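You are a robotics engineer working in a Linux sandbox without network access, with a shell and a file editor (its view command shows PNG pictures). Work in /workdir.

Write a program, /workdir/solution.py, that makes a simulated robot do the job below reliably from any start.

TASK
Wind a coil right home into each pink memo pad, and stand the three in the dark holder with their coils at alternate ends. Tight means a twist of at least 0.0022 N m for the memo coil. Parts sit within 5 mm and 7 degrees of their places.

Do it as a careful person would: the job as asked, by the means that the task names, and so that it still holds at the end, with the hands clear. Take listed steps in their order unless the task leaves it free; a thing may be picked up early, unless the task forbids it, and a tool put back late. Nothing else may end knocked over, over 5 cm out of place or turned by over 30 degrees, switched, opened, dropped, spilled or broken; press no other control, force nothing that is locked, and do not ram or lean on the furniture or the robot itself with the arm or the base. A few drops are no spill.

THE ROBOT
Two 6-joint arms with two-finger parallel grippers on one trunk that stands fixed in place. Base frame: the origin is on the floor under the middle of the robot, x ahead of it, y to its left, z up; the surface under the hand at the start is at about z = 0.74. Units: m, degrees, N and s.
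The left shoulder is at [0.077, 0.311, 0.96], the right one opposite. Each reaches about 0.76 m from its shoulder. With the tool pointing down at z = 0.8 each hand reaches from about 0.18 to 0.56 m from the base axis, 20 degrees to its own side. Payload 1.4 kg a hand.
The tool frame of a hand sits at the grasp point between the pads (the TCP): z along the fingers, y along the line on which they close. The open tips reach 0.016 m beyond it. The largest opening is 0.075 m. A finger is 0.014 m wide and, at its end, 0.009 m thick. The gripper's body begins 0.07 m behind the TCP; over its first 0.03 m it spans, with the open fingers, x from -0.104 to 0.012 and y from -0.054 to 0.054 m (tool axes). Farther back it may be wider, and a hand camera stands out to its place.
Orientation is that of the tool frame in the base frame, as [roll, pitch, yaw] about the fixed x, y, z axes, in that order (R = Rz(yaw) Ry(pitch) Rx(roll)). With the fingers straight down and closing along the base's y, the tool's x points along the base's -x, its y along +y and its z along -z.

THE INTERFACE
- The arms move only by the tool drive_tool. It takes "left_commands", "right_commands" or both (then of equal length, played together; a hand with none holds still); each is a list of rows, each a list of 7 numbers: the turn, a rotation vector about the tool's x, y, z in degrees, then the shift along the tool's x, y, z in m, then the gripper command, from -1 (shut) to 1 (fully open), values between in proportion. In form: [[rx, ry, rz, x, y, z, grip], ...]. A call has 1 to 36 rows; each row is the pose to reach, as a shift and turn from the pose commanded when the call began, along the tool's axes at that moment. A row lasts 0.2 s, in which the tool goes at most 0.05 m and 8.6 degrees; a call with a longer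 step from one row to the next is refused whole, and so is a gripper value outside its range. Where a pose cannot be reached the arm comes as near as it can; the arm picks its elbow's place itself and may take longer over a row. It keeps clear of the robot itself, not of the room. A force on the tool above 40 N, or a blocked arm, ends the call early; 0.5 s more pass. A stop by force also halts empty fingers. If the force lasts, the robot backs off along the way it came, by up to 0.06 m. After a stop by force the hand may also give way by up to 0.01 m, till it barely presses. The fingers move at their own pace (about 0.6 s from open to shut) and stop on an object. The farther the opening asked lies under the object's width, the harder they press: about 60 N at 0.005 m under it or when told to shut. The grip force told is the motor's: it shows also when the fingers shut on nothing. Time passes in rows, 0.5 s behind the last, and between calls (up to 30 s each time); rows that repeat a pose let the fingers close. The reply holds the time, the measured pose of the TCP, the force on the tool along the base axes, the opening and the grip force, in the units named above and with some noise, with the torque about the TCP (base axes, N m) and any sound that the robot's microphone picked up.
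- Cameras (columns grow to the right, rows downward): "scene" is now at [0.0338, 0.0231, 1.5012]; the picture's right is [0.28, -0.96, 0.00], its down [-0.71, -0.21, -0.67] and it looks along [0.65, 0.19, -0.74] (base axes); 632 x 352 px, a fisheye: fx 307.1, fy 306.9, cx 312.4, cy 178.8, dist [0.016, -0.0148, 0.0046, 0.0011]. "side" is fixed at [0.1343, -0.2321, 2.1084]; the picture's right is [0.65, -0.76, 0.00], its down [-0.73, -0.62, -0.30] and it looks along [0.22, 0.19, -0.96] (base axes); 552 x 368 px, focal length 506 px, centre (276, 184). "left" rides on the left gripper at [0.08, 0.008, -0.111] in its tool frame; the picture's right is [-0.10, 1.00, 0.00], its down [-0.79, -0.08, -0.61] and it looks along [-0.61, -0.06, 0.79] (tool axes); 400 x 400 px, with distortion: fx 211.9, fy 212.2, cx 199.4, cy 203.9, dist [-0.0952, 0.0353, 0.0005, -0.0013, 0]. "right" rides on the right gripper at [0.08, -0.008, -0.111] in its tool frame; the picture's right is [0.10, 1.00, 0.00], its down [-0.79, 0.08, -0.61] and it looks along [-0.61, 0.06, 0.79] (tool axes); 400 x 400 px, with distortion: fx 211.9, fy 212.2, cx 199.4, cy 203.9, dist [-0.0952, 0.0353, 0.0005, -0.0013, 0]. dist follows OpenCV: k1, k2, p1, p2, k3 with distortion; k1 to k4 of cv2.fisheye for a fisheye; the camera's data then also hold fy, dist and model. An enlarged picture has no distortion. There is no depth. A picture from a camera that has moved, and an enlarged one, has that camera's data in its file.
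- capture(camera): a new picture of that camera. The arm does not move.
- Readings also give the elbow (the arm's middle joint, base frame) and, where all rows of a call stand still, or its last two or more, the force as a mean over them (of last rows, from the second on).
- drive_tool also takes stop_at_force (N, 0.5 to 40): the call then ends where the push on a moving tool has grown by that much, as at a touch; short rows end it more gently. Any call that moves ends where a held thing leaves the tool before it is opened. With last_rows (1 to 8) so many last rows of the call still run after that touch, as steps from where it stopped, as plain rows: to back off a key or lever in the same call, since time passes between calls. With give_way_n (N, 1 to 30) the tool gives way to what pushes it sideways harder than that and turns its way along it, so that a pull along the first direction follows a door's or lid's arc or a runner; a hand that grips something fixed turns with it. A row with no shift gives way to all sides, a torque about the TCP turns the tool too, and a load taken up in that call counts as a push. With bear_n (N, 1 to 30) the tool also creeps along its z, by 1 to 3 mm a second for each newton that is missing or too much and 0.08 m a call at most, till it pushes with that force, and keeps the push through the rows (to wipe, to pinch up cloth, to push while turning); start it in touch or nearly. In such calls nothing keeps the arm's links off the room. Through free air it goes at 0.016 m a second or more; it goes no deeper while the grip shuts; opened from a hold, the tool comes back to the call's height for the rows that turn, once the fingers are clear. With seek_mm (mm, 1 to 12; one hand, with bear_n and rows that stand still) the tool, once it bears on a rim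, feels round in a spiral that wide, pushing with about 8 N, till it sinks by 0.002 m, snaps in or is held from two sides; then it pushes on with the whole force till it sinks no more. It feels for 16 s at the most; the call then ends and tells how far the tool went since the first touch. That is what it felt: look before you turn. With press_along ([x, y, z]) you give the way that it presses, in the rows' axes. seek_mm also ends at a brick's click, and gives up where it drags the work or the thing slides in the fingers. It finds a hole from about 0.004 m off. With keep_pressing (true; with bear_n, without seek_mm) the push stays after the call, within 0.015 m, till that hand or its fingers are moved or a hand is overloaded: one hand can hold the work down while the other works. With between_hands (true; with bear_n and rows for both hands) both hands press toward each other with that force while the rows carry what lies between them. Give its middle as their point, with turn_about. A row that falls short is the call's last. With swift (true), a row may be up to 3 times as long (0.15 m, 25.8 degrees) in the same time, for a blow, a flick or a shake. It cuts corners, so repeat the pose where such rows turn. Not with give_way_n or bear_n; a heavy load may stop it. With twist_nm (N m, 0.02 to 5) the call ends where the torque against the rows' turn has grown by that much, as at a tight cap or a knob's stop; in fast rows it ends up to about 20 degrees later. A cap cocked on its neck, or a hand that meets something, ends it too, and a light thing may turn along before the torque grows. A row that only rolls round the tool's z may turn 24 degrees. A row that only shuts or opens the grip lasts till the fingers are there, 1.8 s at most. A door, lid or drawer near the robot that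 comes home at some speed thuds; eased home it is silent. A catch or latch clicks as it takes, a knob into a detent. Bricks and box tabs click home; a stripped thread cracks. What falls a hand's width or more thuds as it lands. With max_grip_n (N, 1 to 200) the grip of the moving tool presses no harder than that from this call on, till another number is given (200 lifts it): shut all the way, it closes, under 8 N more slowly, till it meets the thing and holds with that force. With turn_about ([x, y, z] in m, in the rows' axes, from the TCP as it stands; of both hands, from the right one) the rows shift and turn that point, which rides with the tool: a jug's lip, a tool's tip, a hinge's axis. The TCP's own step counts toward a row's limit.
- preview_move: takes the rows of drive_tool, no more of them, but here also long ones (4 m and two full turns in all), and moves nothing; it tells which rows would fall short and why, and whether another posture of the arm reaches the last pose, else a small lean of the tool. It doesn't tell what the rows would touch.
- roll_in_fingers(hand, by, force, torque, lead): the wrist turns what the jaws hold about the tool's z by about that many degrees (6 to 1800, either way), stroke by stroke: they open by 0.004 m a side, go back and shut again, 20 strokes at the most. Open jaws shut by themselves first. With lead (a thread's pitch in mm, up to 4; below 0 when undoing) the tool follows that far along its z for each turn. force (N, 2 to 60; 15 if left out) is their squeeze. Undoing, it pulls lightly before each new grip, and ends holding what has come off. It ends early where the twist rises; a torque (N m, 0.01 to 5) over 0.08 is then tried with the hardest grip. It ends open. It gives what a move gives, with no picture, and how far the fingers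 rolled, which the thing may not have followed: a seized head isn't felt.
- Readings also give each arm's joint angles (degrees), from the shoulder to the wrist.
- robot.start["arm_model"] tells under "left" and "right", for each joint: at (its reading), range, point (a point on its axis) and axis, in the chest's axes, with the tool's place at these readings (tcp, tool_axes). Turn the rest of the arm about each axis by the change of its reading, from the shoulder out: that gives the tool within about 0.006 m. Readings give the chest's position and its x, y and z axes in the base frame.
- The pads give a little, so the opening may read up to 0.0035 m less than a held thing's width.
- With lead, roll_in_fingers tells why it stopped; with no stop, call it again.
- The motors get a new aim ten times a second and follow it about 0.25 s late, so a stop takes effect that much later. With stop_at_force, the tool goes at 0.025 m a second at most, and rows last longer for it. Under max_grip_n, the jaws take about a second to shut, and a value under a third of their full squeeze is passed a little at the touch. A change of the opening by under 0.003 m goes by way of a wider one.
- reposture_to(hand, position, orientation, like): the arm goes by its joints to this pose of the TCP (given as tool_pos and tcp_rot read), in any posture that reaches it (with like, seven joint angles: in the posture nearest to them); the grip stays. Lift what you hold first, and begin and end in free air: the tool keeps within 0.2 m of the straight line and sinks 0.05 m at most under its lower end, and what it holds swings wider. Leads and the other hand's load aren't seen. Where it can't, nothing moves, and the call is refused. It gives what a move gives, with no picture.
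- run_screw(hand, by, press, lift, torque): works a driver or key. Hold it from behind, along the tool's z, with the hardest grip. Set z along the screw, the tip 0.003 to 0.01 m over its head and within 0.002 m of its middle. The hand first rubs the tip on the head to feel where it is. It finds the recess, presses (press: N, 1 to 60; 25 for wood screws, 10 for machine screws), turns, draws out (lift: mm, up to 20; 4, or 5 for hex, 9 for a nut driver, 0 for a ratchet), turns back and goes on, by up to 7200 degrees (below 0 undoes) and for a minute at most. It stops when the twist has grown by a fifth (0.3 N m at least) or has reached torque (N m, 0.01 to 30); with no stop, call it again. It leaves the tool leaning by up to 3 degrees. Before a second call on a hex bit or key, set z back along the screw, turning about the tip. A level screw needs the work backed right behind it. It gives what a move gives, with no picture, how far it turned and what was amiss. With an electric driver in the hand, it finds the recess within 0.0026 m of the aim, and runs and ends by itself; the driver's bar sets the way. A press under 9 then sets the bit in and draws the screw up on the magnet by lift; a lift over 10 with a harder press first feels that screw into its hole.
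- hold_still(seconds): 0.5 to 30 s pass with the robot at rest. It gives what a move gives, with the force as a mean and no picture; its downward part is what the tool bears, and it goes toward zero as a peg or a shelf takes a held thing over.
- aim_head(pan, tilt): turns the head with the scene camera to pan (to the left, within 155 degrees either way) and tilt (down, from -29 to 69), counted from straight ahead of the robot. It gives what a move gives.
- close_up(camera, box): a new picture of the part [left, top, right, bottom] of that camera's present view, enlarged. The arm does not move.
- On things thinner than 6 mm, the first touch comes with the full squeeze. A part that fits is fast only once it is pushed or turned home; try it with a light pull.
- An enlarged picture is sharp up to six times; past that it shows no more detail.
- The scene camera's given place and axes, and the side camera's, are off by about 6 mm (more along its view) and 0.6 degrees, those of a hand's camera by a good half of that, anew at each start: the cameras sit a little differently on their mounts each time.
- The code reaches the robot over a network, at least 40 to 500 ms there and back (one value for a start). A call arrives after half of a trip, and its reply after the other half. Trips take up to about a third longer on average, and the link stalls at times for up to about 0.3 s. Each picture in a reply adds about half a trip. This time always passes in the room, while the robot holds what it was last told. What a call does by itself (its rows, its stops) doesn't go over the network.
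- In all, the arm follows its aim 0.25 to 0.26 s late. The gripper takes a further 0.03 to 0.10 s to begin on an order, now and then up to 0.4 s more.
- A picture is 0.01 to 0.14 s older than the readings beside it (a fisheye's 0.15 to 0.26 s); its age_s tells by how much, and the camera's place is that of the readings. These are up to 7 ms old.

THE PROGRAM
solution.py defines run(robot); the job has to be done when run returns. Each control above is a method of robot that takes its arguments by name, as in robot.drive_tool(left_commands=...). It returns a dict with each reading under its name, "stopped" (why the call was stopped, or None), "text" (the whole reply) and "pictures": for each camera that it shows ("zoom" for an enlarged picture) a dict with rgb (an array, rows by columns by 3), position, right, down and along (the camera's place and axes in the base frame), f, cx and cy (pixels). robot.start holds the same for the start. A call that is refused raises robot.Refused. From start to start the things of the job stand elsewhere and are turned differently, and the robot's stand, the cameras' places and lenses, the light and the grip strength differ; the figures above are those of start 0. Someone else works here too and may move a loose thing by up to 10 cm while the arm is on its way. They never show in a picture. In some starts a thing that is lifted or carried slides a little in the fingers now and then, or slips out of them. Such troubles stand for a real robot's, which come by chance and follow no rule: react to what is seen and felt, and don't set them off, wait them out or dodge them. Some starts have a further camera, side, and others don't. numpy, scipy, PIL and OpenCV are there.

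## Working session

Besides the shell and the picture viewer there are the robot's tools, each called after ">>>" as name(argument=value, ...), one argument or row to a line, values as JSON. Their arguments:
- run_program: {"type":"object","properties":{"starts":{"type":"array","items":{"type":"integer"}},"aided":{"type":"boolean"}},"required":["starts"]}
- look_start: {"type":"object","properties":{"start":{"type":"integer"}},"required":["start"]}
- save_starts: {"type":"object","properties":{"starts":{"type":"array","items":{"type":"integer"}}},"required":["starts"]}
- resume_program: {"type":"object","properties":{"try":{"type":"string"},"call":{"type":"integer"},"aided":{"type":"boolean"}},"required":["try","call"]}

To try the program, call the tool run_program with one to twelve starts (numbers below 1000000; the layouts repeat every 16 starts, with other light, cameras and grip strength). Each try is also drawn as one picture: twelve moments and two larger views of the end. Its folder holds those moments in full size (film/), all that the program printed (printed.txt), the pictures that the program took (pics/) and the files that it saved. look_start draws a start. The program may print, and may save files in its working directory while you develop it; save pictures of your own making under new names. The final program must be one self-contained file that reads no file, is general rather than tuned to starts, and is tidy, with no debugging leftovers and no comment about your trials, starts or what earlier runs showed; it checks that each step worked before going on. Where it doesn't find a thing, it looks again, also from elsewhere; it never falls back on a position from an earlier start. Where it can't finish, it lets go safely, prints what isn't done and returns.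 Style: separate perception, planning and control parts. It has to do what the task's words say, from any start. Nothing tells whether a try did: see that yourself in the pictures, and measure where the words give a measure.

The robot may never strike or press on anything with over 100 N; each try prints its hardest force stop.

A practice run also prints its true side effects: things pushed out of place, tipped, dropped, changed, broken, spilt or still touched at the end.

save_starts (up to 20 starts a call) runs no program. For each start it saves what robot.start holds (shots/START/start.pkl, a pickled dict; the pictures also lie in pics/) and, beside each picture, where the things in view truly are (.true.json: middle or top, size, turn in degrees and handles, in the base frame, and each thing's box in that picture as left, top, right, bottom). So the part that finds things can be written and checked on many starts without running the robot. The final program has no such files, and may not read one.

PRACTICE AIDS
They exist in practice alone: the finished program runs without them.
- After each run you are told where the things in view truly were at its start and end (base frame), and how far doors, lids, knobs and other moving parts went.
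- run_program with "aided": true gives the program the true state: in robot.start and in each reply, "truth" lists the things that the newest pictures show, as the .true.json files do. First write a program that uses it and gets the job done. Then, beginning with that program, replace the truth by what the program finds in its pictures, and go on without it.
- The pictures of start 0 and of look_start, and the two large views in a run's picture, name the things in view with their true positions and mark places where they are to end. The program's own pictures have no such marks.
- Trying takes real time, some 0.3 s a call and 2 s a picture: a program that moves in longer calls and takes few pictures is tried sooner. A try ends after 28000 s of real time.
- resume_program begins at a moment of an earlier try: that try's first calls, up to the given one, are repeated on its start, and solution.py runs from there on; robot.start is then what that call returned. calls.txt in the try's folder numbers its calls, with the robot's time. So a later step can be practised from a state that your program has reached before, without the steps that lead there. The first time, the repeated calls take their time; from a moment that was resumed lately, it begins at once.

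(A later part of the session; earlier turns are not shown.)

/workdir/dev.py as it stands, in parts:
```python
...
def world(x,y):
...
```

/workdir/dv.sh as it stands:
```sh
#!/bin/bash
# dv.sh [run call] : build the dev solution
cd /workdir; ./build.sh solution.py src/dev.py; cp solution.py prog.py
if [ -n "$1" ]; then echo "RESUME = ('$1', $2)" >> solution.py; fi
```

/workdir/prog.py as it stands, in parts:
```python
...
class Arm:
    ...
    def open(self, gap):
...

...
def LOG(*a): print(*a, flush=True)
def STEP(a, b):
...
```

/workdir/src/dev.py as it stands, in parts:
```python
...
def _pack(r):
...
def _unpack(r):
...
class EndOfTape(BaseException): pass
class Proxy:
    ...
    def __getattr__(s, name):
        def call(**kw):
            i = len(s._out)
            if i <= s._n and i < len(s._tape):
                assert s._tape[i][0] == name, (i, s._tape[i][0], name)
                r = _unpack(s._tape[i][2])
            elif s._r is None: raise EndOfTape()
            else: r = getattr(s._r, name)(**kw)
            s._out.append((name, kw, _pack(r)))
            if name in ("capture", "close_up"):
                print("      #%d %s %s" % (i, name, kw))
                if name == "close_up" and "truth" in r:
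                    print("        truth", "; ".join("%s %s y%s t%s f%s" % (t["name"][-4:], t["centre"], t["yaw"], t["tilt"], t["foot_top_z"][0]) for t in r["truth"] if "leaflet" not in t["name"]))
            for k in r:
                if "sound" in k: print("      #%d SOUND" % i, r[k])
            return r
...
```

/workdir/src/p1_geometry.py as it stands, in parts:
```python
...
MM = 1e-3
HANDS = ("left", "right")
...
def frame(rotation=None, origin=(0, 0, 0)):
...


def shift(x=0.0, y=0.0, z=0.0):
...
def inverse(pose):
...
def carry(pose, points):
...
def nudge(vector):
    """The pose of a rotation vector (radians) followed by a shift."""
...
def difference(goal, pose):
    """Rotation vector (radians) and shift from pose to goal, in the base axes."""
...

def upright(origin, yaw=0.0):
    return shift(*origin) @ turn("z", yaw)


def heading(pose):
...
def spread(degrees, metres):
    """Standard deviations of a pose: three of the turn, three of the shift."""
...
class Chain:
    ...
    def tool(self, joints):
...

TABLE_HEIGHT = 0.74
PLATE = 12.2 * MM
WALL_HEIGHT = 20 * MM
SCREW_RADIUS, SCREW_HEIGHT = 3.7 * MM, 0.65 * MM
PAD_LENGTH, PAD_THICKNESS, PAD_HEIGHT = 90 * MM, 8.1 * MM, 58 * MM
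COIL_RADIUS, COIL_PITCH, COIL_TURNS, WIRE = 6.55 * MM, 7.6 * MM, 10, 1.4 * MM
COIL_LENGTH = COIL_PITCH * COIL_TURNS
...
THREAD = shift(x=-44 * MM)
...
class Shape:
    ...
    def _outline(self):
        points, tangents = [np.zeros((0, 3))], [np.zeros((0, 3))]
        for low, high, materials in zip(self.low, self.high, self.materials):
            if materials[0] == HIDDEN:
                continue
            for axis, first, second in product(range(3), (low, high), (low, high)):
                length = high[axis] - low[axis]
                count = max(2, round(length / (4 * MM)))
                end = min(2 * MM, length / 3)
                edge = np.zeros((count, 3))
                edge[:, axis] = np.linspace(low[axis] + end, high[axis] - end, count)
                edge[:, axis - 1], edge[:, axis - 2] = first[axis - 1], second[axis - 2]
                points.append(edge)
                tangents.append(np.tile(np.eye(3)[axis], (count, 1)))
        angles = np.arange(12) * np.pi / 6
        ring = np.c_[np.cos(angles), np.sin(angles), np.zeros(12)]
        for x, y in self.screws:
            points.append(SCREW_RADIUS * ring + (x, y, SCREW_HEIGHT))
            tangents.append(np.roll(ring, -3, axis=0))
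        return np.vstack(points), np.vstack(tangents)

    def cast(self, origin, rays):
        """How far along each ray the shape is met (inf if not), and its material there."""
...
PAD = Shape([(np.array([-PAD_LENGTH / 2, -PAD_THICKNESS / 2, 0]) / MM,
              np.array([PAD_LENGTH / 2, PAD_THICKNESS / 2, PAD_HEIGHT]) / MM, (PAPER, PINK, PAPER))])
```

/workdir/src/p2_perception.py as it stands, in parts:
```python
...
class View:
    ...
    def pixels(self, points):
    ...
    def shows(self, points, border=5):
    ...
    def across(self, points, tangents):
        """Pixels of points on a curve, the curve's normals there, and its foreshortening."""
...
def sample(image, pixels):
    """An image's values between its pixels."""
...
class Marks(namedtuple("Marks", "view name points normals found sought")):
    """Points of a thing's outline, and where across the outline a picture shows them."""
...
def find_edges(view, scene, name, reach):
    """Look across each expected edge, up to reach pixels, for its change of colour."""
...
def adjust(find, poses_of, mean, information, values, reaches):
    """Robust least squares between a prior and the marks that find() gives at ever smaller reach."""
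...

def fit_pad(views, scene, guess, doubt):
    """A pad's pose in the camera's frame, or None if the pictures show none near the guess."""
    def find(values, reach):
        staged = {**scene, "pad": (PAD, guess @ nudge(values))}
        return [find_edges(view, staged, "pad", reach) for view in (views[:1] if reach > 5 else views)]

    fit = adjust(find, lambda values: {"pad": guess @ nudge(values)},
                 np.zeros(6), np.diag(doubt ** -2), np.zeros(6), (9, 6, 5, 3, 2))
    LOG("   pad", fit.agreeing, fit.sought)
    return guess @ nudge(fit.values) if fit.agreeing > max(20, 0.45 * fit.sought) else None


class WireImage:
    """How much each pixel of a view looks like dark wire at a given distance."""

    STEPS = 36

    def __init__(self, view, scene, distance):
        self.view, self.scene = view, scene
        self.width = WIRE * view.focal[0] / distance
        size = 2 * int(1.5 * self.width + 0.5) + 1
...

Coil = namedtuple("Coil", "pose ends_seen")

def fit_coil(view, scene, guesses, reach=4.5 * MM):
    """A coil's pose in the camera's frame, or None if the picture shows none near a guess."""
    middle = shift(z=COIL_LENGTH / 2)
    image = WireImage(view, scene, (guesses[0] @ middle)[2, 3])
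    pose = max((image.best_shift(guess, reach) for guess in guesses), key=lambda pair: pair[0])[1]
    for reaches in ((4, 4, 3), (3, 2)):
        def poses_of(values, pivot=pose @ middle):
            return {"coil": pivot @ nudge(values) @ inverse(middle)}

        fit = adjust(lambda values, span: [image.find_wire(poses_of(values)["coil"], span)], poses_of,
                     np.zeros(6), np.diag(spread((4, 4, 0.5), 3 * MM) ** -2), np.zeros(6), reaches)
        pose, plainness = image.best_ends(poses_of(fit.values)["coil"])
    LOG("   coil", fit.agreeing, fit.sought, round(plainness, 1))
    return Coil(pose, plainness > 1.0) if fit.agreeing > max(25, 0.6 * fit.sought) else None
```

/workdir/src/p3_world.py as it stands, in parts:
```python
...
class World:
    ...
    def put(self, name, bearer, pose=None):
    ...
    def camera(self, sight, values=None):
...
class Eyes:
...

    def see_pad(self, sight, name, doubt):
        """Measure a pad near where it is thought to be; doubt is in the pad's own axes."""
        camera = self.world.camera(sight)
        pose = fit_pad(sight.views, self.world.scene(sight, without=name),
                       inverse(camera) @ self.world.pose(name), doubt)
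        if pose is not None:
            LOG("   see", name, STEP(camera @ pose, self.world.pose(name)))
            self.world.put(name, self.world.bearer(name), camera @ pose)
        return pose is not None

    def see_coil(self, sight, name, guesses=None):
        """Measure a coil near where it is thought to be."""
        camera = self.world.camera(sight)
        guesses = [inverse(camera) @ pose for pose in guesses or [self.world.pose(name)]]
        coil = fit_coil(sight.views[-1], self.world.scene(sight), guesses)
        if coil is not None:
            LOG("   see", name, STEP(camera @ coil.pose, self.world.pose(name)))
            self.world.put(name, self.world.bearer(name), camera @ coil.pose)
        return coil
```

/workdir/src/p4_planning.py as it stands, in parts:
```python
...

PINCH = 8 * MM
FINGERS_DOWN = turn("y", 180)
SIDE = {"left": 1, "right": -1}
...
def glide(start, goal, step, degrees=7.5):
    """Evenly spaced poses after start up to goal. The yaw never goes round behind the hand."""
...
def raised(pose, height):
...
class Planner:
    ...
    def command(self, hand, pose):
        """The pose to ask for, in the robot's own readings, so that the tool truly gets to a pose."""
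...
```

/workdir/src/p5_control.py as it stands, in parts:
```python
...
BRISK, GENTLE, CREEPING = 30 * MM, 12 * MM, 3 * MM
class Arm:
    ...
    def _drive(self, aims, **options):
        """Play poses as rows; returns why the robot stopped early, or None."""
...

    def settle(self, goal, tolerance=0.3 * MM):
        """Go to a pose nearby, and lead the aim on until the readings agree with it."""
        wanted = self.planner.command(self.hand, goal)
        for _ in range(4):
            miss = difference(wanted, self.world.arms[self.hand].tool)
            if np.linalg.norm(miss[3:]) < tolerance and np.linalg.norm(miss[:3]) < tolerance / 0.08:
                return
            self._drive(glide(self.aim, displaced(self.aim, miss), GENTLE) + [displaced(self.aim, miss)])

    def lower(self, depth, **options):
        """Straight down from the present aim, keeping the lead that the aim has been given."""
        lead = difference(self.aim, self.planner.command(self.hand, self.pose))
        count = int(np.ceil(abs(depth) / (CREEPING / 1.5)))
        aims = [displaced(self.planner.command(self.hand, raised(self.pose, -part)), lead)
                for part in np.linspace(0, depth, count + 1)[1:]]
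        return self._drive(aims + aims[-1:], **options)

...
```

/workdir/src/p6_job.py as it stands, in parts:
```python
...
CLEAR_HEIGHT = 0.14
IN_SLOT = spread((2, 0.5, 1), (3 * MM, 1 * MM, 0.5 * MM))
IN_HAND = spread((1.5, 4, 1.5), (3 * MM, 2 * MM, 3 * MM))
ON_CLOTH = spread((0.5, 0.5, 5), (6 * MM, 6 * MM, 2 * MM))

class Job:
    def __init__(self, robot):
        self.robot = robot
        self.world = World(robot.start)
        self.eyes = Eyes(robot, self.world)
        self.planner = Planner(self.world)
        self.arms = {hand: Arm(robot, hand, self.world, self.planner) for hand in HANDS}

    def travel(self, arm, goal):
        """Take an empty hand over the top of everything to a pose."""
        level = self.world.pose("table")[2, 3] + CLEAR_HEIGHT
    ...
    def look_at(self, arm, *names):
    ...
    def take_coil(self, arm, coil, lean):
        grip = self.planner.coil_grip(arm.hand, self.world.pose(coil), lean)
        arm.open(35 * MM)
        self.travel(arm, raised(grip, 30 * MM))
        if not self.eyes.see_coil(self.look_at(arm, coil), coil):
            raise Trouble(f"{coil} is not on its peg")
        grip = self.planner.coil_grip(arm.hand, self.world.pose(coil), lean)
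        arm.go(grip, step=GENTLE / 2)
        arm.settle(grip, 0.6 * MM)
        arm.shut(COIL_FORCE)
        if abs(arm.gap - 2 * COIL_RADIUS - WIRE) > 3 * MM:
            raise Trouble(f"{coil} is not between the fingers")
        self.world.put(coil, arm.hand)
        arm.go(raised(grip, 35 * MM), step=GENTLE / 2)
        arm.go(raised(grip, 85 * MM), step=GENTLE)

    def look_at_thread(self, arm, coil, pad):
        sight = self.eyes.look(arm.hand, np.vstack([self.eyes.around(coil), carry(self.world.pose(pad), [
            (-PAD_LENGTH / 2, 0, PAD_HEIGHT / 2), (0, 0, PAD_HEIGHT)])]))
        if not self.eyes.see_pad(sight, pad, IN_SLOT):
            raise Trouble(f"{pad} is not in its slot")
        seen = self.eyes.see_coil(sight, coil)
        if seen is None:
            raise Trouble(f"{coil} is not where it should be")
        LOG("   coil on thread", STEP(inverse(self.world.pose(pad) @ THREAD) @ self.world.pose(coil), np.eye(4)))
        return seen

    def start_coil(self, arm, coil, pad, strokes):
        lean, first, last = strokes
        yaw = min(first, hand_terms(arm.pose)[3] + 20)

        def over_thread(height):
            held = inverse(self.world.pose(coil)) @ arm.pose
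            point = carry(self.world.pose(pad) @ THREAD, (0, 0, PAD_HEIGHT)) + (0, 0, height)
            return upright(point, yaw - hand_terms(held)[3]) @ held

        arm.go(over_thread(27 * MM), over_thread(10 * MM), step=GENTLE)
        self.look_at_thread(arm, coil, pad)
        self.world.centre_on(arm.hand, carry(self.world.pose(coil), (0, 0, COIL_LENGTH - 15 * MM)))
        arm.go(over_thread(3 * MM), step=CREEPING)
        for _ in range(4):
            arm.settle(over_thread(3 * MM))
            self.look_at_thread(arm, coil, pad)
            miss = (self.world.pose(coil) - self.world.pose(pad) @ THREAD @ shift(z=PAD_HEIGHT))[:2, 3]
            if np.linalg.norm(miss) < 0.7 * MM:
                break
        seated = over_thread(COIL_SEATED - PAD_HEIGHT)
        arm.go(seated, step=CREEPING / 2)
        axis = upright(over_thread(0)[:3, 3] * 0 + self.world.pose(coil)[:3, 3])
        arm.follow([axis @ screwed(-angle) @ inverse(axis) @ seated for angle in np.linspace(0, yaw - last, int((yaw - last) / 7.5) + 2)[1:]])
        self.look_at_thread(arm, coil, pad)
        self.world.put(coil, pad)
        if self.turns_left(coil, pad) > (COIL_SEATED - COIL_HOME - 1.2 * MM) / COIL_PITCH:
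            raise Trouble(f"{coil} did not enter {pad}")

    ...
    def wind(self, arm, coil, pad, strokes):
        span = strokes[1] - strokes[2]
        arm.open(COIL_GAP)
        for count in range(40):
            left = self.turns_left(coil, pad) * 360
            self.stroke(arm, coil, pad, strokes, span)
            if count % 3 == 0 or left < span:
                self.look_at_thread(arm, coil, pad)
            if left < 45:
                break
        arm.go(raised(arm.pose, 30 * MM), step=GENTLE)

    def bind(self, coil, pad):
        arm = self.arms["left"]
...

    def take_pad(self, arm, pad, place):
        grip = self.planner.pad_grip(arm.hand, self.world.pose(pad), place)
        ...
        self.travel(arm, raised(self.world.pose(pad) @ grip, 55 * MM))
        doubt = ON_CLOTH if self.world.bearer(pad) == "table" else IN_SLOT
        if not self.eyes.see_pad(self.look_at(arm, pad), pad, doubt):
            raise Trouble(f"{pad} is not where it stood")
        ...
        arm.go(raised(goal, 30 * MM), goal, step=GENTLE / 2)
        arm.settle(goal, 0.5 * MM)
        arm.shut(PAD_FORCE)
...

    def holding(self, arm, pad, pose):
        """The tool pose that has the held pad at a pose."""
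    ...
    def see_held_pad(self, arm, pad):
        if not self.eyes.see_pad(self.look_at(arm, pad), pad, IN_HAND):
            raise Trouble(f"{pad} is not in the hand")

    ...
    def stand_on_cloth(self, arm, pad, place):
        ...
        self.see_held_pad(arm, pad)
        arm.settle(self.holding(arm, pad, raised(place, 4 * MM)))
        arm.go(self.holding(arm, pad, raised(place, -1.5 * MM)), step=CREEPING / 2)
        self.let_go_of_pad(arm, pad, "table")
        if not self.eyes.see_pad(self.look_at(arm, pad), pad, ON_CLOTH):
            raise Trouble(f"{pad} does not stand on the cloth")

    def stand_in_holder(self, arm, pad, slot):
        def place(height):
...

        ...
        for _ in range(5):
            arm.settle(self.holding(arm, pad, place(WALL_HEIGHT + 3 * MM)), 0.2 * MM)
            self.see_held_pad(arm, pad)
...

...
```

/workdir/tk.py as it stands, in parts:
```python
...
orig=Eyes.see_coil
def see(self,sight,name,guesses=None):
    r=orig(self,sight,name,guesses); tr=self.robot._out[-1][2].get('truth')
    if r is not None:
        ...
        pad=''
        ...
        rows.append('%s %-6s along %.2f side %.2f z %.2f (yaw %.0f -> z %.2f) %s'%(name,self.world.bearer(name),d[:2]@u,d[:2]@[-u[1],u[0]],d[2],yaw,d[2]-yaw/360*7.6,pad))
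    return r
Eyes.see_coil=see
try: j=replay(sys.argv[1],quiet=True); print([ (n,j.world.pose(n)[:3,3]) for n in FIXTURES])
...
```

```bash
cd /workdir && python3 - <<'EOF'
s=open('src/dev.py').read()
a=s.index('            i = len(s._out)'); b=s.index('            if name in ("capture", "close_up"):')
s=s[:a]+'''            i = len(s._out)
            if i <= s._n and i < len(s._tape):
                if s._tape[i][0] != name and name == "drive_tool":
                    print("      (replay: extra drive)"); return _unpack([c for c in s._out if c[0] in ("drive_tool", "start")][-1][2])
                while s._tape[i][0] != name:
                    print("      (replay: skipped %d %s)" % (i, s._tape[i][0])); s._out.append(s._tape[i]); i += 1
                    if i >= len(s._tape): raise EndOfTape()
                r = _unpack(s._tape[i][2]); s._out.append(s._tape[i])
            elif s._r is None: raise EndOfTape()
            else:
                r = getattr(s._r, name)(**kw); s._out.append((name, kw, _pack(r)))
'''+s[b:]
open('src/dev.py','w').write(s)
EOF
./dv.sh; python3 tk.py 015_start10 .465 .18
```

```text
ended Trouble('the left arm was stopped: it fell short')
coil 1 board  along 1.38 side -0.41 z -0.93 (yaw 10 -> z -1.15) 
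```

```bash
cd /workdir && python3 - <<'EOF'
s=open('tk.py').read()
s=s.replace("rows=[]","rows=[]\nOLD=(6.47e-3,7.5e-3,75e-3);NEW=(6.55e-3,7.6e-3,76e-3)\ndef use(v): prog.COIL_RADIUS,prog.COIL_PITCH,prog.COIL_LENGTH=v\nuse(OLD)")
s=s.replace("    r=orig(self,sight,name,guesses); tr","    keep=dict(self.world.things); use(NEW); r=orig(self,sight,name,guesses); use(OLD); tr")
s=s.replace("    return r\n","    self.world.things=keep\n    return orig(self,sight,name,guesses)\n")
open('tk.py','w').write(s)
EOF
python3 tk.py 015_start10 .465 .18
```

```text
ended Trouble('pad 1 is not in the hand')
coil 1 board  along 1.38 side -0.41 z -0.93 (yaw 10 -> z -1.15) 
coil 1 left   along 1.04 side 0.16 z -0.13 (yaw 20 -> z -0.55) pad along 0.79 side -0.33 z -0.22
coil 1 left   along 1.35 side -0.31 z 0.27 (yaw 20 -> z -0.15) pad along 0.62 side -0.14 z -0.21
coil 1 left   along 1.05 side -0.22 z -0.61 (yaw 20 -> z -1.03) pad along 1.12 side -0.08 z -0.49
coil 1 left   along 1.27 side 0.06 z 0.22 (yaw 19 -> z -0.18) pad along 1.16 side -0.30 z -0.65
coil 1 left   along 1.58 side -0.48 z -0.29 (yaw 19 -> z -0.69) pad along 1.36 side -0.10 z -0.81
coil 1 left   along 2.49 side 0.53 z -1.30 (yaw 19 -> z -1.71) pad along 0.88 side 0.43 z -0.67
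coil 1 pad 1  along 1.89 side 0.40 z -1.93 (yaw 0 -> z -1.93) pad along 1.02 side 0.53 z -0.69
coil 1 pad 1  along 1.58 side 0.29 z -1.21 (yaw 10 -> z -1.41) pad along 0.87 side 0.55 z -0.61
coil 1 pad 1  along 1.53 side 0.74 z -1.95 (yaw 13 -> z -2.22) pad along 0.69 side 0.96 z -0.67
coil 1 pad 1  along 1.54 side -0.04 z -1.62 (yaw 3 -> z -1.69) pad along 0.57 side 0.07 z -0.56
coil 1 pad 1  along 2.51 side 0.34 z -1.55 (yaw 3 -> z -1.62) pad along 0.96 side 0.31 z -0.62
coil 2 board  along 1.31 side -0.25 z -1.25 (yaw 10 -> z -1.47) 
coil 2 left   along 1.03 side -0.34 z -0.85 (yaw 19 -> z -1.25) pad along 0.61 side -0.32 z -0.38
coil 2 left   along 1.53 side -0.33 z -1.25 (yaw 19 -> z -1.65) pad along 0.78 side -0.15 z -0.56
coil 2 left   along 1.08 side -0.22 z -0.93 (yaw 19 -> z -1.34) pad along 0.99 side -0.27 z -0.76
coil 2 left   along 1.24 side -0.33 z -0.26 (yaw 19 -> z -0.66) pad along 1.18 side -0.28 z -0.94
coil 2 left   along 1.60 side 0.31 z -0.11 (yaw 19 -> z -0.51) pad along 1.27 side -0.11 z -1.04
coil 2 left   along 1.39 side 0.48 z -0.99 (yaw 18 -> z -1.38) pad along 1.02 side 0.21 z -0.46
coil 2 pad 2  along 1.26 side 0.40 z -1.66 (yaw -1 -> z -1.64) pad along 0.55 side 0.54 z -0.27
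coil 2 pad 2  along 1.27 side 0.44 z -1.91 (yaw 9 -> z -2.10) pad along 0.45 side 0.61 z -0.14
coil 2 pad 2  along 1.90 side 0.46 z -1.14 (yaw 7 -> z -1.29) pad along 0.05 side -0.00 z -0.27
coil 2 pad 2  along 1.08 side 0.13 z -1.56 (yaw 6 -> z -1.70) pad along -0.06 side 0.16 z -0.30
coil 2 pad 2  along 0.65 side 0.31 z -2.23 (yaw -51 -> z -1.15) pad along 0.18 side 0.74 z -0.32
coil 2 pad 2  along 1.73 side 0.28 z -2.46 (yaw -58 -> z -1.24) pad along 0.49 side 0.22 z -0.37
coil 3 board  along 1.37 side 0.00 z -1.55 (yaw 10 -> z -1.76) 
coil 3 left   along 1.09 side 0.04 z -1.12 (yaw 19 -> z -1.52) pad along 0.57 side -0.43 z -0.37
coil 3 left   along 1.61 side -0.24 z -1.19 (yaw 19 -> z -1.59) pad along 0.50 side -0.13 z -0.46
coil 3 left   along 1.30 side -0.25 z -0.57 (yaw 19 -> z -0.98) pad along 0.59 side -0.13 z -0.61
coil 3 left   along 1.39 side 0.10 z -0.92 (yaw 19 -> z -1.32) pad along 0.97 side -0.35 z -0.93
coil 3 left   along 0.86 side 0.08 z -0.71 (yaw 19 -> z -1.11) pad along 1.33 side -0.37 z -1.16
coil 3 left   along 1.30 side 0.39 z -0.73 (yaw 19 -> z -1.13) pad along 0.73 side 0.18 z -0.26
coil 3 pad 3  along 1.12 side 0.62 z -1.56 (yaw 1 -> z -1.58) pad along 0.15 side 0.73 z -0.24
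coil 3 pad 3  along 1.33 side -0.03 z -1.63 (yaw 8 -> z -1.81) pad along 0.60 side 0.23 z -0.21
coil 3 pad 3  along 1.42 side -0.30 z -1.00 (yaw 7 -> z -1.16) pad along 0.01 side -0.38 z -0.18
coil 3 pad 3  along 1.15 side -0.11 z -1.36 (yaw 8 -> z -1.52) pad along 0.55 side 0.24 z -0.35
coil 3 pad 3  along 0.55 side 0.04 z -2.36 (yaw -61 -> z -1.07) pad along -0.19 side 0.32 z -0.19
coil 3 pad 3  along 0.86 side -0.38 z -2.58 (yaw -61 -> z -1.29) pad along 0.06 side -0.16 z -0.18
```

```bash
cd /workdir && sed -i 's/6.55 \* MM, 7.6 \* MM, 10/6.47 * MM, 7.5 * MM, 10/; s/^PEGS = .*/PEGS = [shift(x=x * MM, z=0.6 * MM) for x in (-50, 0, 50)]/; s/^COIL_SEATED, COIL_HOME = .*/COIL_SEATED, COIL_HOME = 55.8 * MM, 2.8 * MM/; s/count = max(2, round(length \/ (4 \* MM)))/count = max(4, round(length \/ (4 * MM)))/' src/p1_geometry.py && python3 - <<'EOF'
s=open('src/p2_perception.py').read()
a=s.index('def fit_pad'); b=s.index('class WireImage')
s=s[:a]+'''def paper_lines():
    """Points and tangents along the middle of a pad's four narrow faces."""
    half, corners = PAD_LENGTH / 2, [(-1, 0), (-1, 1), (1, 1), (1, 0), (-1, 0)]
    points, tangents = [], []
    for (x0, z0), (x1, z1) in zip(corners, corners[1:]):
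        start, way = np.array([x0 * half, 0, z0 * PAD_HEIGHT]), np.array([(x1 - x0) * half, 0, (z1 - z0) * PAD_HEIGHT])
        length = np.linalg.norm(way)
        for along in np.arange(2 * MM, length - MM, 1.5 * MM):
            points.append(start + way * along / length)
            tangents.append(way / length)
    return np.array(points), np.array(tangents)


PAPER_LINES = paper_lines()


def find_paper(view, scene, name, reach):
    """Look across a pad's narrow faces, up to reach pixels, for the middle of the white band."""
    pose = scene[name][1]
    points = carry(pose, PAPER_LINES[0])
    _, normals, length = view.across(points, PAPER_LINES[1] @ pose[:3, :3].T)
    sides = [points + sign * 0.4 * PAD_THICKNESS * pose[:3, 1] for sign in (-1, 1)]
    width = abs(((view.pixels(sides[0]) - view.pixels(sides[1])) * normals).sum(axis=1)) / 0.8
    keep = np.flatnonzero(view.shows(points) & (length > 0.25) & (width > 5) & (cast(scene, points)[0] > 0.998))
    points, normals, width = points[keep], normals[keep], width[keep]
    offsets = np.linspace(-reach, reach, 4 * reach + 1) * PAD_THICKNESS / width[:, None]
    lightness = np.log(view.rgb[..., 1] + 10)

    def level(aside):
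        return sample(lightness, view.pixels(points[:, None] + (offsets + aside)[..., None] * pose[:3, 1]))

    span = PAD_THICKNESS * np.maximum(0.05, 0.9 / width)[:, None]
    falls = np.array([level(sign * (PAD_THICKNESS / 2 - span)) - level(sign * (PAD_THICKNESS / 2 + span))
                      for sign in (-1, 1)])
    score = np.sqrt(np.maximum(falls, 0).prod(axis=0))
    rows, best = np.arange(len(score)), score.argmax(axis=1)
    weights = np.maximum(score - 0.6 * score[rows, best, None], 0) * (abs(np.arange(score.shape[1]) - best[:, None]) < 6)
    good = (falls[:, rows, best].min(axis=0) > 0.15) & (best > 0) & (best < 4 * reach)
    middle = (weights * offsets).sum(axis=1) / np.maximum(weights.sum(axis=1), 1e-9)
    found = view.pixels(points + middle[:, None] * pose[:3, 1])
    return Marks(view, name, PAPER_LINES[0][keep][good], normals[good], found[good], len(good))


def fit_pad(views, scene, guess, pivot, doubt):
    """A pad's pose in the camera's frame, or None if the pictures show none near the guess.

    The doubt is that of a turn about a pivot in the pad, and of a shift, in the pad's axes.
    """
    def poses_of(values):
        return {"pad": guess @ shift(*pivot) @ nudge(values) @ inverse(shift(*pivot))}

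    def find(values, reach):
        staged = {**scene, "pad": (PAD, poses_of(values)["pad"])}
        view = views[0] if reach > 5 else views[-1]
        return [find_edges(view, staged, "pad", reach), find_paper(view, staged, "pad", reach)]

    fit = adjust(find, poses_of, np.zeros(6), np.diag(doubt ** -2), np.zeros(6), (8, 6, 5, 3, 2))
    LOG("   pad", fit.agreeing, fit.sought)
    return poses_of(fit.values)["pad"] if fit.agreeing > max(15, 0.25 * fit.sought) else None


'''+s[b:]
open('src/p2_perception.py','w').write(s)
s=open('src/p3_world.py').read()
a=s.index('    def see_pad'); b=s.index('    def see_coil')
s=s[:a]+'''    def _expect_pad(self, name):
        """Where a pad should be on what bears it: the pose, the pivot of its freedom, and the doubt."""
        bearer, relative = self.world.things[name]
        base = self.world.pose(bearer)
        if bearer in HANDS:
            pinch = carry(inverse(relative), (0, 0, PINCH)) * (1, 0, 1)
            square = shift(z=PINCH) @ swung(relative[:3, 1], (0, np.sign(relative[1, 1]), 0)) @ frame(relative[:3, :3])
            return base @ square @ shift(*-pinch), pinch, spread((1, 4, 1), (3 * MM, 1.5 * MM, 3 * MM))
        level = base @ upright((*relative[:2, 3], 0), heading(relative))
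        if bearer == "table":
            return level, np.zeros(3), spread((0.7, 0.5, 5), (6 * MM, 6 * MM, 1.5 * MM))
        return level, np.zeros(3), spread((1.5, 0.3, 1), (3 * MM, 1.5 * MM, 0.2 * MM))

    def see_pad(self, sight, name, coil=None):
        """Measure a pad near where it is thought to be, by way of its coil if one is named and shows."""
        guess, pivot, doubt = self._expect_pad(name)
        back, scene = inverse(self.world.camera(sight)), self.world.scene(sight, without=name)
        guess = back @ guess
        if coil is not None:
            bound = self.world.things[coil][1]
            seen = fit_coil(sight.views[-1], {**scene, name: (PAD, guess)}, [guess @ bound])
            if seen is not None and seen.marks > 50:
                pivot = carry(bound, (0, 0, COIL_LENGTH / 2))
                middle = seen.pose @ shift(z=COIL_LENGTH / 2)
                guess = (frame(origin=middle[:3, 3]) @ swung(guess[:3, 2], middle[:3, 2])
                         @ frame(guess[:3, :3]) @ shift(*-pivot))
                doubt = spread((0.4, 0.6, np.degrees(doubt[2])), (0.5 * MM, 0.2 * MM, 1 * MM))
        pose = fit_pad(sight.views, scene, guess, pivot, doubt)
        if pose is not None:
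            LOG("   see", name, STEP(inverse(back) @ pose, self.world.pose(name)))
            self.world.put(name, self.world.bearer(name), inverse(back) @ pose)
        return pose is not None

'''+s[b:]
open('src/p3_world.py','w').write(s)
s=open('src/p2_perception.py').read()
s=s.replace('Coil = namedtuple("Coil", "pose ends_seen")','Coil = namedtuple("Coil", "pose marks ends_seen")').replace("return Coil(pose, plainness > 1.0)","return Coil(pose, fit.agreeing, plainness > 1.0)")
open('src/p2_perception.py','w').write(s)
s=open('src/p1_geometry.py').read()
s=s.replace('''def upright(origin''','''def swung(a, b):
    """The smallest turn that takes one unit vector to another."""
    axis = np.cross(a, b)
    return nudge([*axis * np.arctan2(np.linalg.norm(axis), np.dot(a, b)) / max(np.linalg.norm(axis), 1e-12), 0, 0, 0])


def upright(origin''')
s=s.replace('''TABLE_HEIGHT = 0.74
''','''TABLE_HEIGHT = 0.74
PINCH = 8 * MM
''')
open('src/p1_geometry.py','w').write(s)
s=open('src/p4_planning.py').read()
s=s.replace("PINCH = 8 * MM\n","")
open('src/p4_planning.py','w').write(s)

s=open('src/p5_control.py').read()
a=s.index('    def settle'); b=s.index('    def lower')
s=s[:a]+'''    def settle(self, goal, tolerance, about=None):
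        """Lead the aim on until the readings agree with a pose nearby.

        The tolerance holds at the origin and along the axes of a pose that rides with the tool.
        """
        lever = np.eye(4) if about is None else inverse(goal) @ about
        wanted = self.planner.command(self.hand, goal) @ lever
        for _ in range(10):
            miss = difference(inverse(self.world.arms[self.hand].tool @ lever) @ wanted, np.eye(4))
            LOG("      settle", np.degrees(miss[:3]), miss[3:] * 1e3)
            if (abs(miss) < tolerance).all():
                return
            aim = self.aim @ lever @ nudge(0.7 * miss * (abs(miss) > tolerance / 2)) @ inverse(lever)
            self._drive(glide(self.aim, aim, GENTLE) + [aim])

'''+s[b:]
open('src/p5_control.py','w').write(s)

s=open('src/p6_job.py').read()
a=s.index('IN_SLOT = '); b=s.index('\n\nclass Job')
s=s[:a]+'''NEAR_ENOUGH = spread(0.8, 0.8 * MM)
OVER_SLOT = spread((0.6, 0.6, 0.2), (0.8 * MM, 0.25 * MM, 1.2 * MM))
'''+s[b:]
s=s.replace("arm.settle(grip, 0.6 * MM)","arm.settle(grip, NEAR_ENOUGH)").replace(", pad, IN_SLOT)",", pad)")
s=s.replace("arm.settle(over_thread(3 * MM))","arm.settle(over_thread(3 * MM), spread(0.8, (0.5 * MM, 0.5 * MM, 1.2 * MM)), self.world.pose(coil))").replace("np.linalg.norm(miss) < 0.7 * MM","np.linalg.norm(miss) < 1.0 * MM")
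s=s.replace('''        doubt = ON_CLOTH if self.world.bearer(pad) == "table" else IN_SLOT
''','').replace("self.eyes.see_pad(self.look_at(arm, pad), pad, doubt)","self.see_bound_pad(arm, pad)").replace("self.eyes.see_pad(self.look_at(arm, pad), pad, IN_HAND)","self.see_bound_pad(arm, pad)").replace("self.eyes.see_pad(self.look_at(arm, pad), pad, ON_CLOTH)","self.see_bound_pad(arm, pad)").replace("self.eyes.see_pad(self.look_at(arm, pad), pad)","self.see_bound_pad(arm, pad)")
s=s.replace('''    def take_pad(''','''    def see_bound_pad(self, arm, pad):
        coil = next(name for name in self.world.things if self.world.bearer(name) == pad)
        return self.eyes.see_pad(self.look_at(arm, pad, coil), pad, coil)

    def take_pad(''')
s=s.replace("arm.settle(goal, 0.5 * MM)","arm.settle(goal, NEAR_ENOUGH)").replace("arm.settle(self.holding(arm, pad, raised(place, 4 * MM)))","arm.settle(self.holding(arm, pad, raised(place, 4 * MM)), NEAR_ENOUGH)")
s=s.replace("arm.settle(self.holding(arm, pad, place(WALL_HEIGHT + 3 * MM)), 0.2 * MM)","arm.settle(self.holding(arm, pad, place(WALL_HEIGHT + 3 * MM)), OVER_SLOT, place(WALL_HEIGHT + 3 * MM))")
s=s.replace('''            if left < 45:
                break
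''','''            if left < 45:
                break
        height = (inverse(self.world.pose(pad)) @ self.world.pose(coil))
        self.world.things[coil] = (pad, THREAD @ upright((0, 0, height[2, 3]), heading(height)))
''')
open('src/p6_job.py','w').write(s)
EOF
./dv.sh; grep -n "settle" src/p6_job.py
```

```text
68:        arm.settle(grip, NEAR_ENOUGH)
101:            arm.settle(over_thread(3 * MM), spread(0.8, (0.5 * MM, 0.5 * MM, 1.2 * MM)), self.world.pose(coil))
171:        arm.settle(goal, NEAR_ENOUGH)
205:        arm.settle(self.holding(arm, pad, raised(place, 4 * MM)), NEAR_ENOUGH)
220:            arm.settle(self.holding(arm, pad, place(WALL_HEIGHT + 3 * MM)), OVER_SLOT, place(WALL_HEIGHT + 3 * MM))
```

>>> run_program(
  starts=[10,0],
  aided=true,
)

```text
start 10: the program ran to its end; ended at 1046 s after 366 calls; force stops 0; side effects: none; picture: runs/017_start10/film.png
truly, at the start (base frame, m): punched memo pad middle [0.465, 0.125, 0.781], turned 0.0 degrees; punched memo pad middle [0.465, 0.18, 0.781], turned 0.0 degrees; punched memo pad middle [0.465, 0.235, 0.781], turned 0.0 degrees; memo coil middle [0.425, 0.35, 0.79], turned -90.0 degrees; memo coil middle [0.475, 0.35, 0.79], turned -90.0 degrees; memo coil middle [0.525, 0.35, 0.79], turned -90.0 degrees
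truly, at the end (base frame, m): punched memo pad middle [0.463, -0.154, 0.79], turned 0.0 degrees; punched memo pad middle [0.466, 0.18, 0.781], turned -1.0 degrees; punched memo pad middle [0.466, 0.235, 0.781], turned -1.0 degrees; memo coil middle [0.417, -0.154, 0.792], turned -70.0 degrees; memo coil middle [0.422, 0.181, 0.792], turned -70.0 degrees; memo coil middle [0.422, 0.236, 0.792], turned -70.0 degrees; leaflet middle [0.765, -0.017, 0.873], turned -103.0 degrees
-0.17  0.14] mm [ 0.24 -0.25  2.3 ] [0.0, 0.1, 2.9] 0.0068 
      #360 capture {'camera': 'right'}
      #361 close_up {'camera': 'right', 'box': [115, 67, 301, 252]}
        truth  pad [0.466, -0.154, 0.798] y-1.0 t2 f0.768;  pad [0.466, 0.18, 0.781] y-1.0 t0 f0.752;  pad [0.466, 0.235, 0.781] y-1.0 t0 f0.752; coil [0.422, -0.154, 0.808] y-70.0 t2 f0.77; coil [0.422, 0.181, 0.792] y-70.0 t0 f0.754; coil [0.422, 0.236, 0.792] y-70.0 t0 f0.754
   observe right 221 248 deg [ 0.03 -0.07 -0.08] mm [ 0.48 -0.67  0.36]
   coil 45 49 0.0
   pad 66 150
   see pad 1 deg [ 0.01 -0.07  0.1 ] mm [ 0.3   0.06 -0.61]
   in slot deg [ 0.16 -0.04  0.23] mm [ 0.73 -0.15 17.81]
      drive right 11 deg [-0.29  1.03  0.19] mm [-5.59 -1.66  9.54] [-3.8, -1.5, 19.1] 0.0068 
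      #363 capture {'camera': 'right'}
      #364 close_up {'camera': 'right', 'box': [115, 67, 300, 252]}
        truth  pad [0.463, -0.154, 0.789] y-1.0 t12 f0.752;  pad [0.466, 0.18, 0.781] y-1.0 t0 f0.752;  pad [0.466, 0.235, 0.781] y-1.0 t0 f0.752; coil [0.417, -0.154, 0.792] y-70.0 t12 f0.753; coil [0.422, 0.181, 0.792] y-70.0 t0 f0.754; coil [0.422, 0.236, 0.792] y-70.0 t0 f0.754
   observe right 205 231 deg [ 0.17 -0.18  0.14] mm [-0.13  0.09  1.6 ]
   coil 3 31 -3.0
   pad 48 144
   see pad 1 deg [  0.53 -11.2   -0.83] mm [ 4.13  0.52 -2.08]
   in slot deg [  0.48 -10.18  -0.25] mm [-1.93  0.36  5.9 ]
      drive right 2 deg [-0.29  0.93  0.19] mm [-5.39 -1.36 12.24] [-1.1, -0.5, 0.2] 0.0218 
      drive right 11 deg [ 0.28 -0.91 -0.25] mm [  5.02   0.97 -13.91] [0.4, 0.0, -0.4] 0.0218 
Traceback (most recent call last):
  File "solution.py", line 1412, in run
    try: _run(p)
         ~~~~^^^
  File "solution.py", line 1360, in run
    Job(robot).run()
    ~~~~~~~~~~~~~~^^
  File "solution.py", line 1355, in run
    self.move_pad(f"pad {number}", slot)
    ~~~~~~~~~~~~~^^^^^^^^^^^^^^^^^^^^^^^
  File "solution.py", line 1344, in move_pad
    self.stand_in_holder(right, pad, slot)
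    ~~~~~~~~~~~~~~~~~~~~^^^^^^^^^^^^^^^^^^
  File "solution.py", line 1329, in stand_in_holder
    self.let_go_of_pad(arm, pad, "holder")
    ~~~~~~~~~~~~~~~~~~^^^^^^^^^^^^^^^^^^^^
  File "solution.py", line 1297, in let_go_of_pad
    arm.go(raised(arm.pose, 55 * MM), step=GENTLE / 2)
    ~~~~~~^^^^^^^^^^^^^^^^^^^^^^^^^^^^^^^^^^^^^^^^^^^^
  File "solution.py", line 1067, in go
    raise Trouble(f"the {self.hand} arm was stopped: {stopped}")
<run_path>.Trouble: the right arm was stopped: it fell short

calls 367 real 534 s

start 0: the program ran to its end; ended at 79 s after 37 calls; force stops 0; side effects: memo coil is still touched; picture: runs/017_start0/film.png
truly, at the start (base frame, m): punched memo pad middle [0.515, -0.025, 0.781], turned 0.0 degrees; punched memo pad middle [0.515, 0.03, 0.781], turned 0.0 degrees; punched memo pad middle [0.515, 0.085, 0.781], turned 0.0 degrees; memo coil middle [0.475, 0.2, 0.79], turned -90.0 degrees; memo coil middle [0.525, 0.2, 0.79], turned -90.0 degrees; memo coil middle [0.575, 0.2, 0.79], turned -90.0 degrees
truly, at the end (base frame, m): punched memo pad middle [0.515, -0.025, 0.781], turned 0.0 degrees; punched memo pad middle [0.515, 0.03, 0.781], turned 0.0 degrees; punched memo pad middle [0.515, 0.085, 0.781], turned 0.0 degrees; memo coil middle [0.475, 0.199, 0.873], turned -90.0 degrees; memo coil middle [0.525, 0.2, 0.79], turned -90.0 degrees; memo coil middle [0.575, 0.2, 0.79], turned -90.0 degrees
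]
      drive left 13 deg [-0.09  0.07 -0.31] mm [ 0.16 -0.42  1.26] [-0.5, -0.3, 0.1] 0.075 
      #29 capture {'camera': 'left'}
   observe left 351 428 deg [-0.11  0.06  0.04] mm [-1.73  0.55 -0.14]
bind coil 1 pad 1 (20, 30, -110)
      drive left 2 deg [-0.09  0.07 -0.01] mm [-0.14 -0.52  0.96] [-0.8, -0.3, 1.3] 0.0349 
      drive left 9 deg [ 0.27 -0.1  -0.1 ] mm [-0.45  1.35  0.85] [-1.1, 0.4, 0.8] 0.0349 
      #32 capture {'camera': 'left'}
      #33 close_up {'camera': 'left', 'box': [149, 88, 252, 191]}
        truth  pad [0.515, -0.025, 0.781] y0.0 t0 f0.752;  pad [0.515, 0.03, 0.781] y0.0 t0 f0.752;  pad [0.515, 0.085, 0.781] y0.0 t0 f0.752; coil [0.475, 0.2, 0.79] y-90.0 t0 f0.752; coil [0.525, 0.2, 0.79] y-90.0 t0 f0.752; coil [0.575, 0.2, 0.79] y-90.0 t0 f0.752
   observe left 301 344 deg [-0.16 -0.2   0.13] mm [ 1.   -1.63  1.1 ]
   coil 116 121 4.2
   see coil 1 deg [ 0.16 -0.23 10.  ] mm [ 0.33 -0.03  0.58]
      drive left 7 deg [ 0.11 -0.25  0.12] mm [ 0.39  0.75 -0.16] [-0.2, 0.3, 0.5] 0.0349 
      settle [0.09 0.27 0.09] [ 0.47 -0.63 -0.35]
      drive left 2 deg [-0.02  0.24 -0.08] mm [-0.01 -0.25 -0.96] [-0.6, 0.7, -0.5] 0.0144 
      drive left 7 deg [ 0.04  0.36 -0.04] mm [ 0.06 -0.22 -0.82] [-0.5, 0.3, 0.0] 0.0144 
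      drive left 6 deg [ 0.07  0.26 -0.04] mm [ 1.04 -0.33 -2.9 ] [-1.1, -0.7, -0.5] 0.0144 
Traceback (most recent call last):
  File "solution.py", line 1412, in run
    try: _run(p)
         ~~~~^^^
  File "solution.py", line 1360, in run
    Job(robot).run()
    ~~~~~~~~~~~~~~^^
  File "solution.py", line 1353, in run
    self.bind(f"coil {number}", f"pad {number}")
    ~~~~~~~~~^^^^^^^^^^^^^^^^^^^^^^^^^^^^^^^^^^^
  File "solution.py", line 1251, in bind
    self.start_coil(arm, coil, pad, strokes)
    ~~~~~~~~~~~~~~~^^^^^^^^^^^^^^^^^^^^^^^^^
  File "solution.py", line 1194, in start_coil
    arm.go(over_thread(27 * MM), over_thread(10 * MM), step=GENTLE)
    ~~~~~~^^^^^^^^^^^^^^^^^^^^^^^^^^^^^^^^^^^^^^^^^^^^^^^^^^^^^^^^^
  File "solution.py", line 1065, in go
    stopped = self.follow(self.route(goals, step), **options)
  File "solution.py", line 1054, in follow
    aims += glide(aims[-1], self.planner.command(self.hand, pose), 45 * MM, 8.2)
                            ~~~~~~~~~~~~~~~~~~~~^^^^^^^^^^^^^^^^^
  File "solution.py", line 952, in command
    raise Trouble(f"the {hand} hand cannot reach {np.round(pose[:3, 3], 3)}")
<run_path>.Trouble: the left hand cannot reach [ 0.46 -0.02  0.9 ]

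calls 38 real 61 s
```

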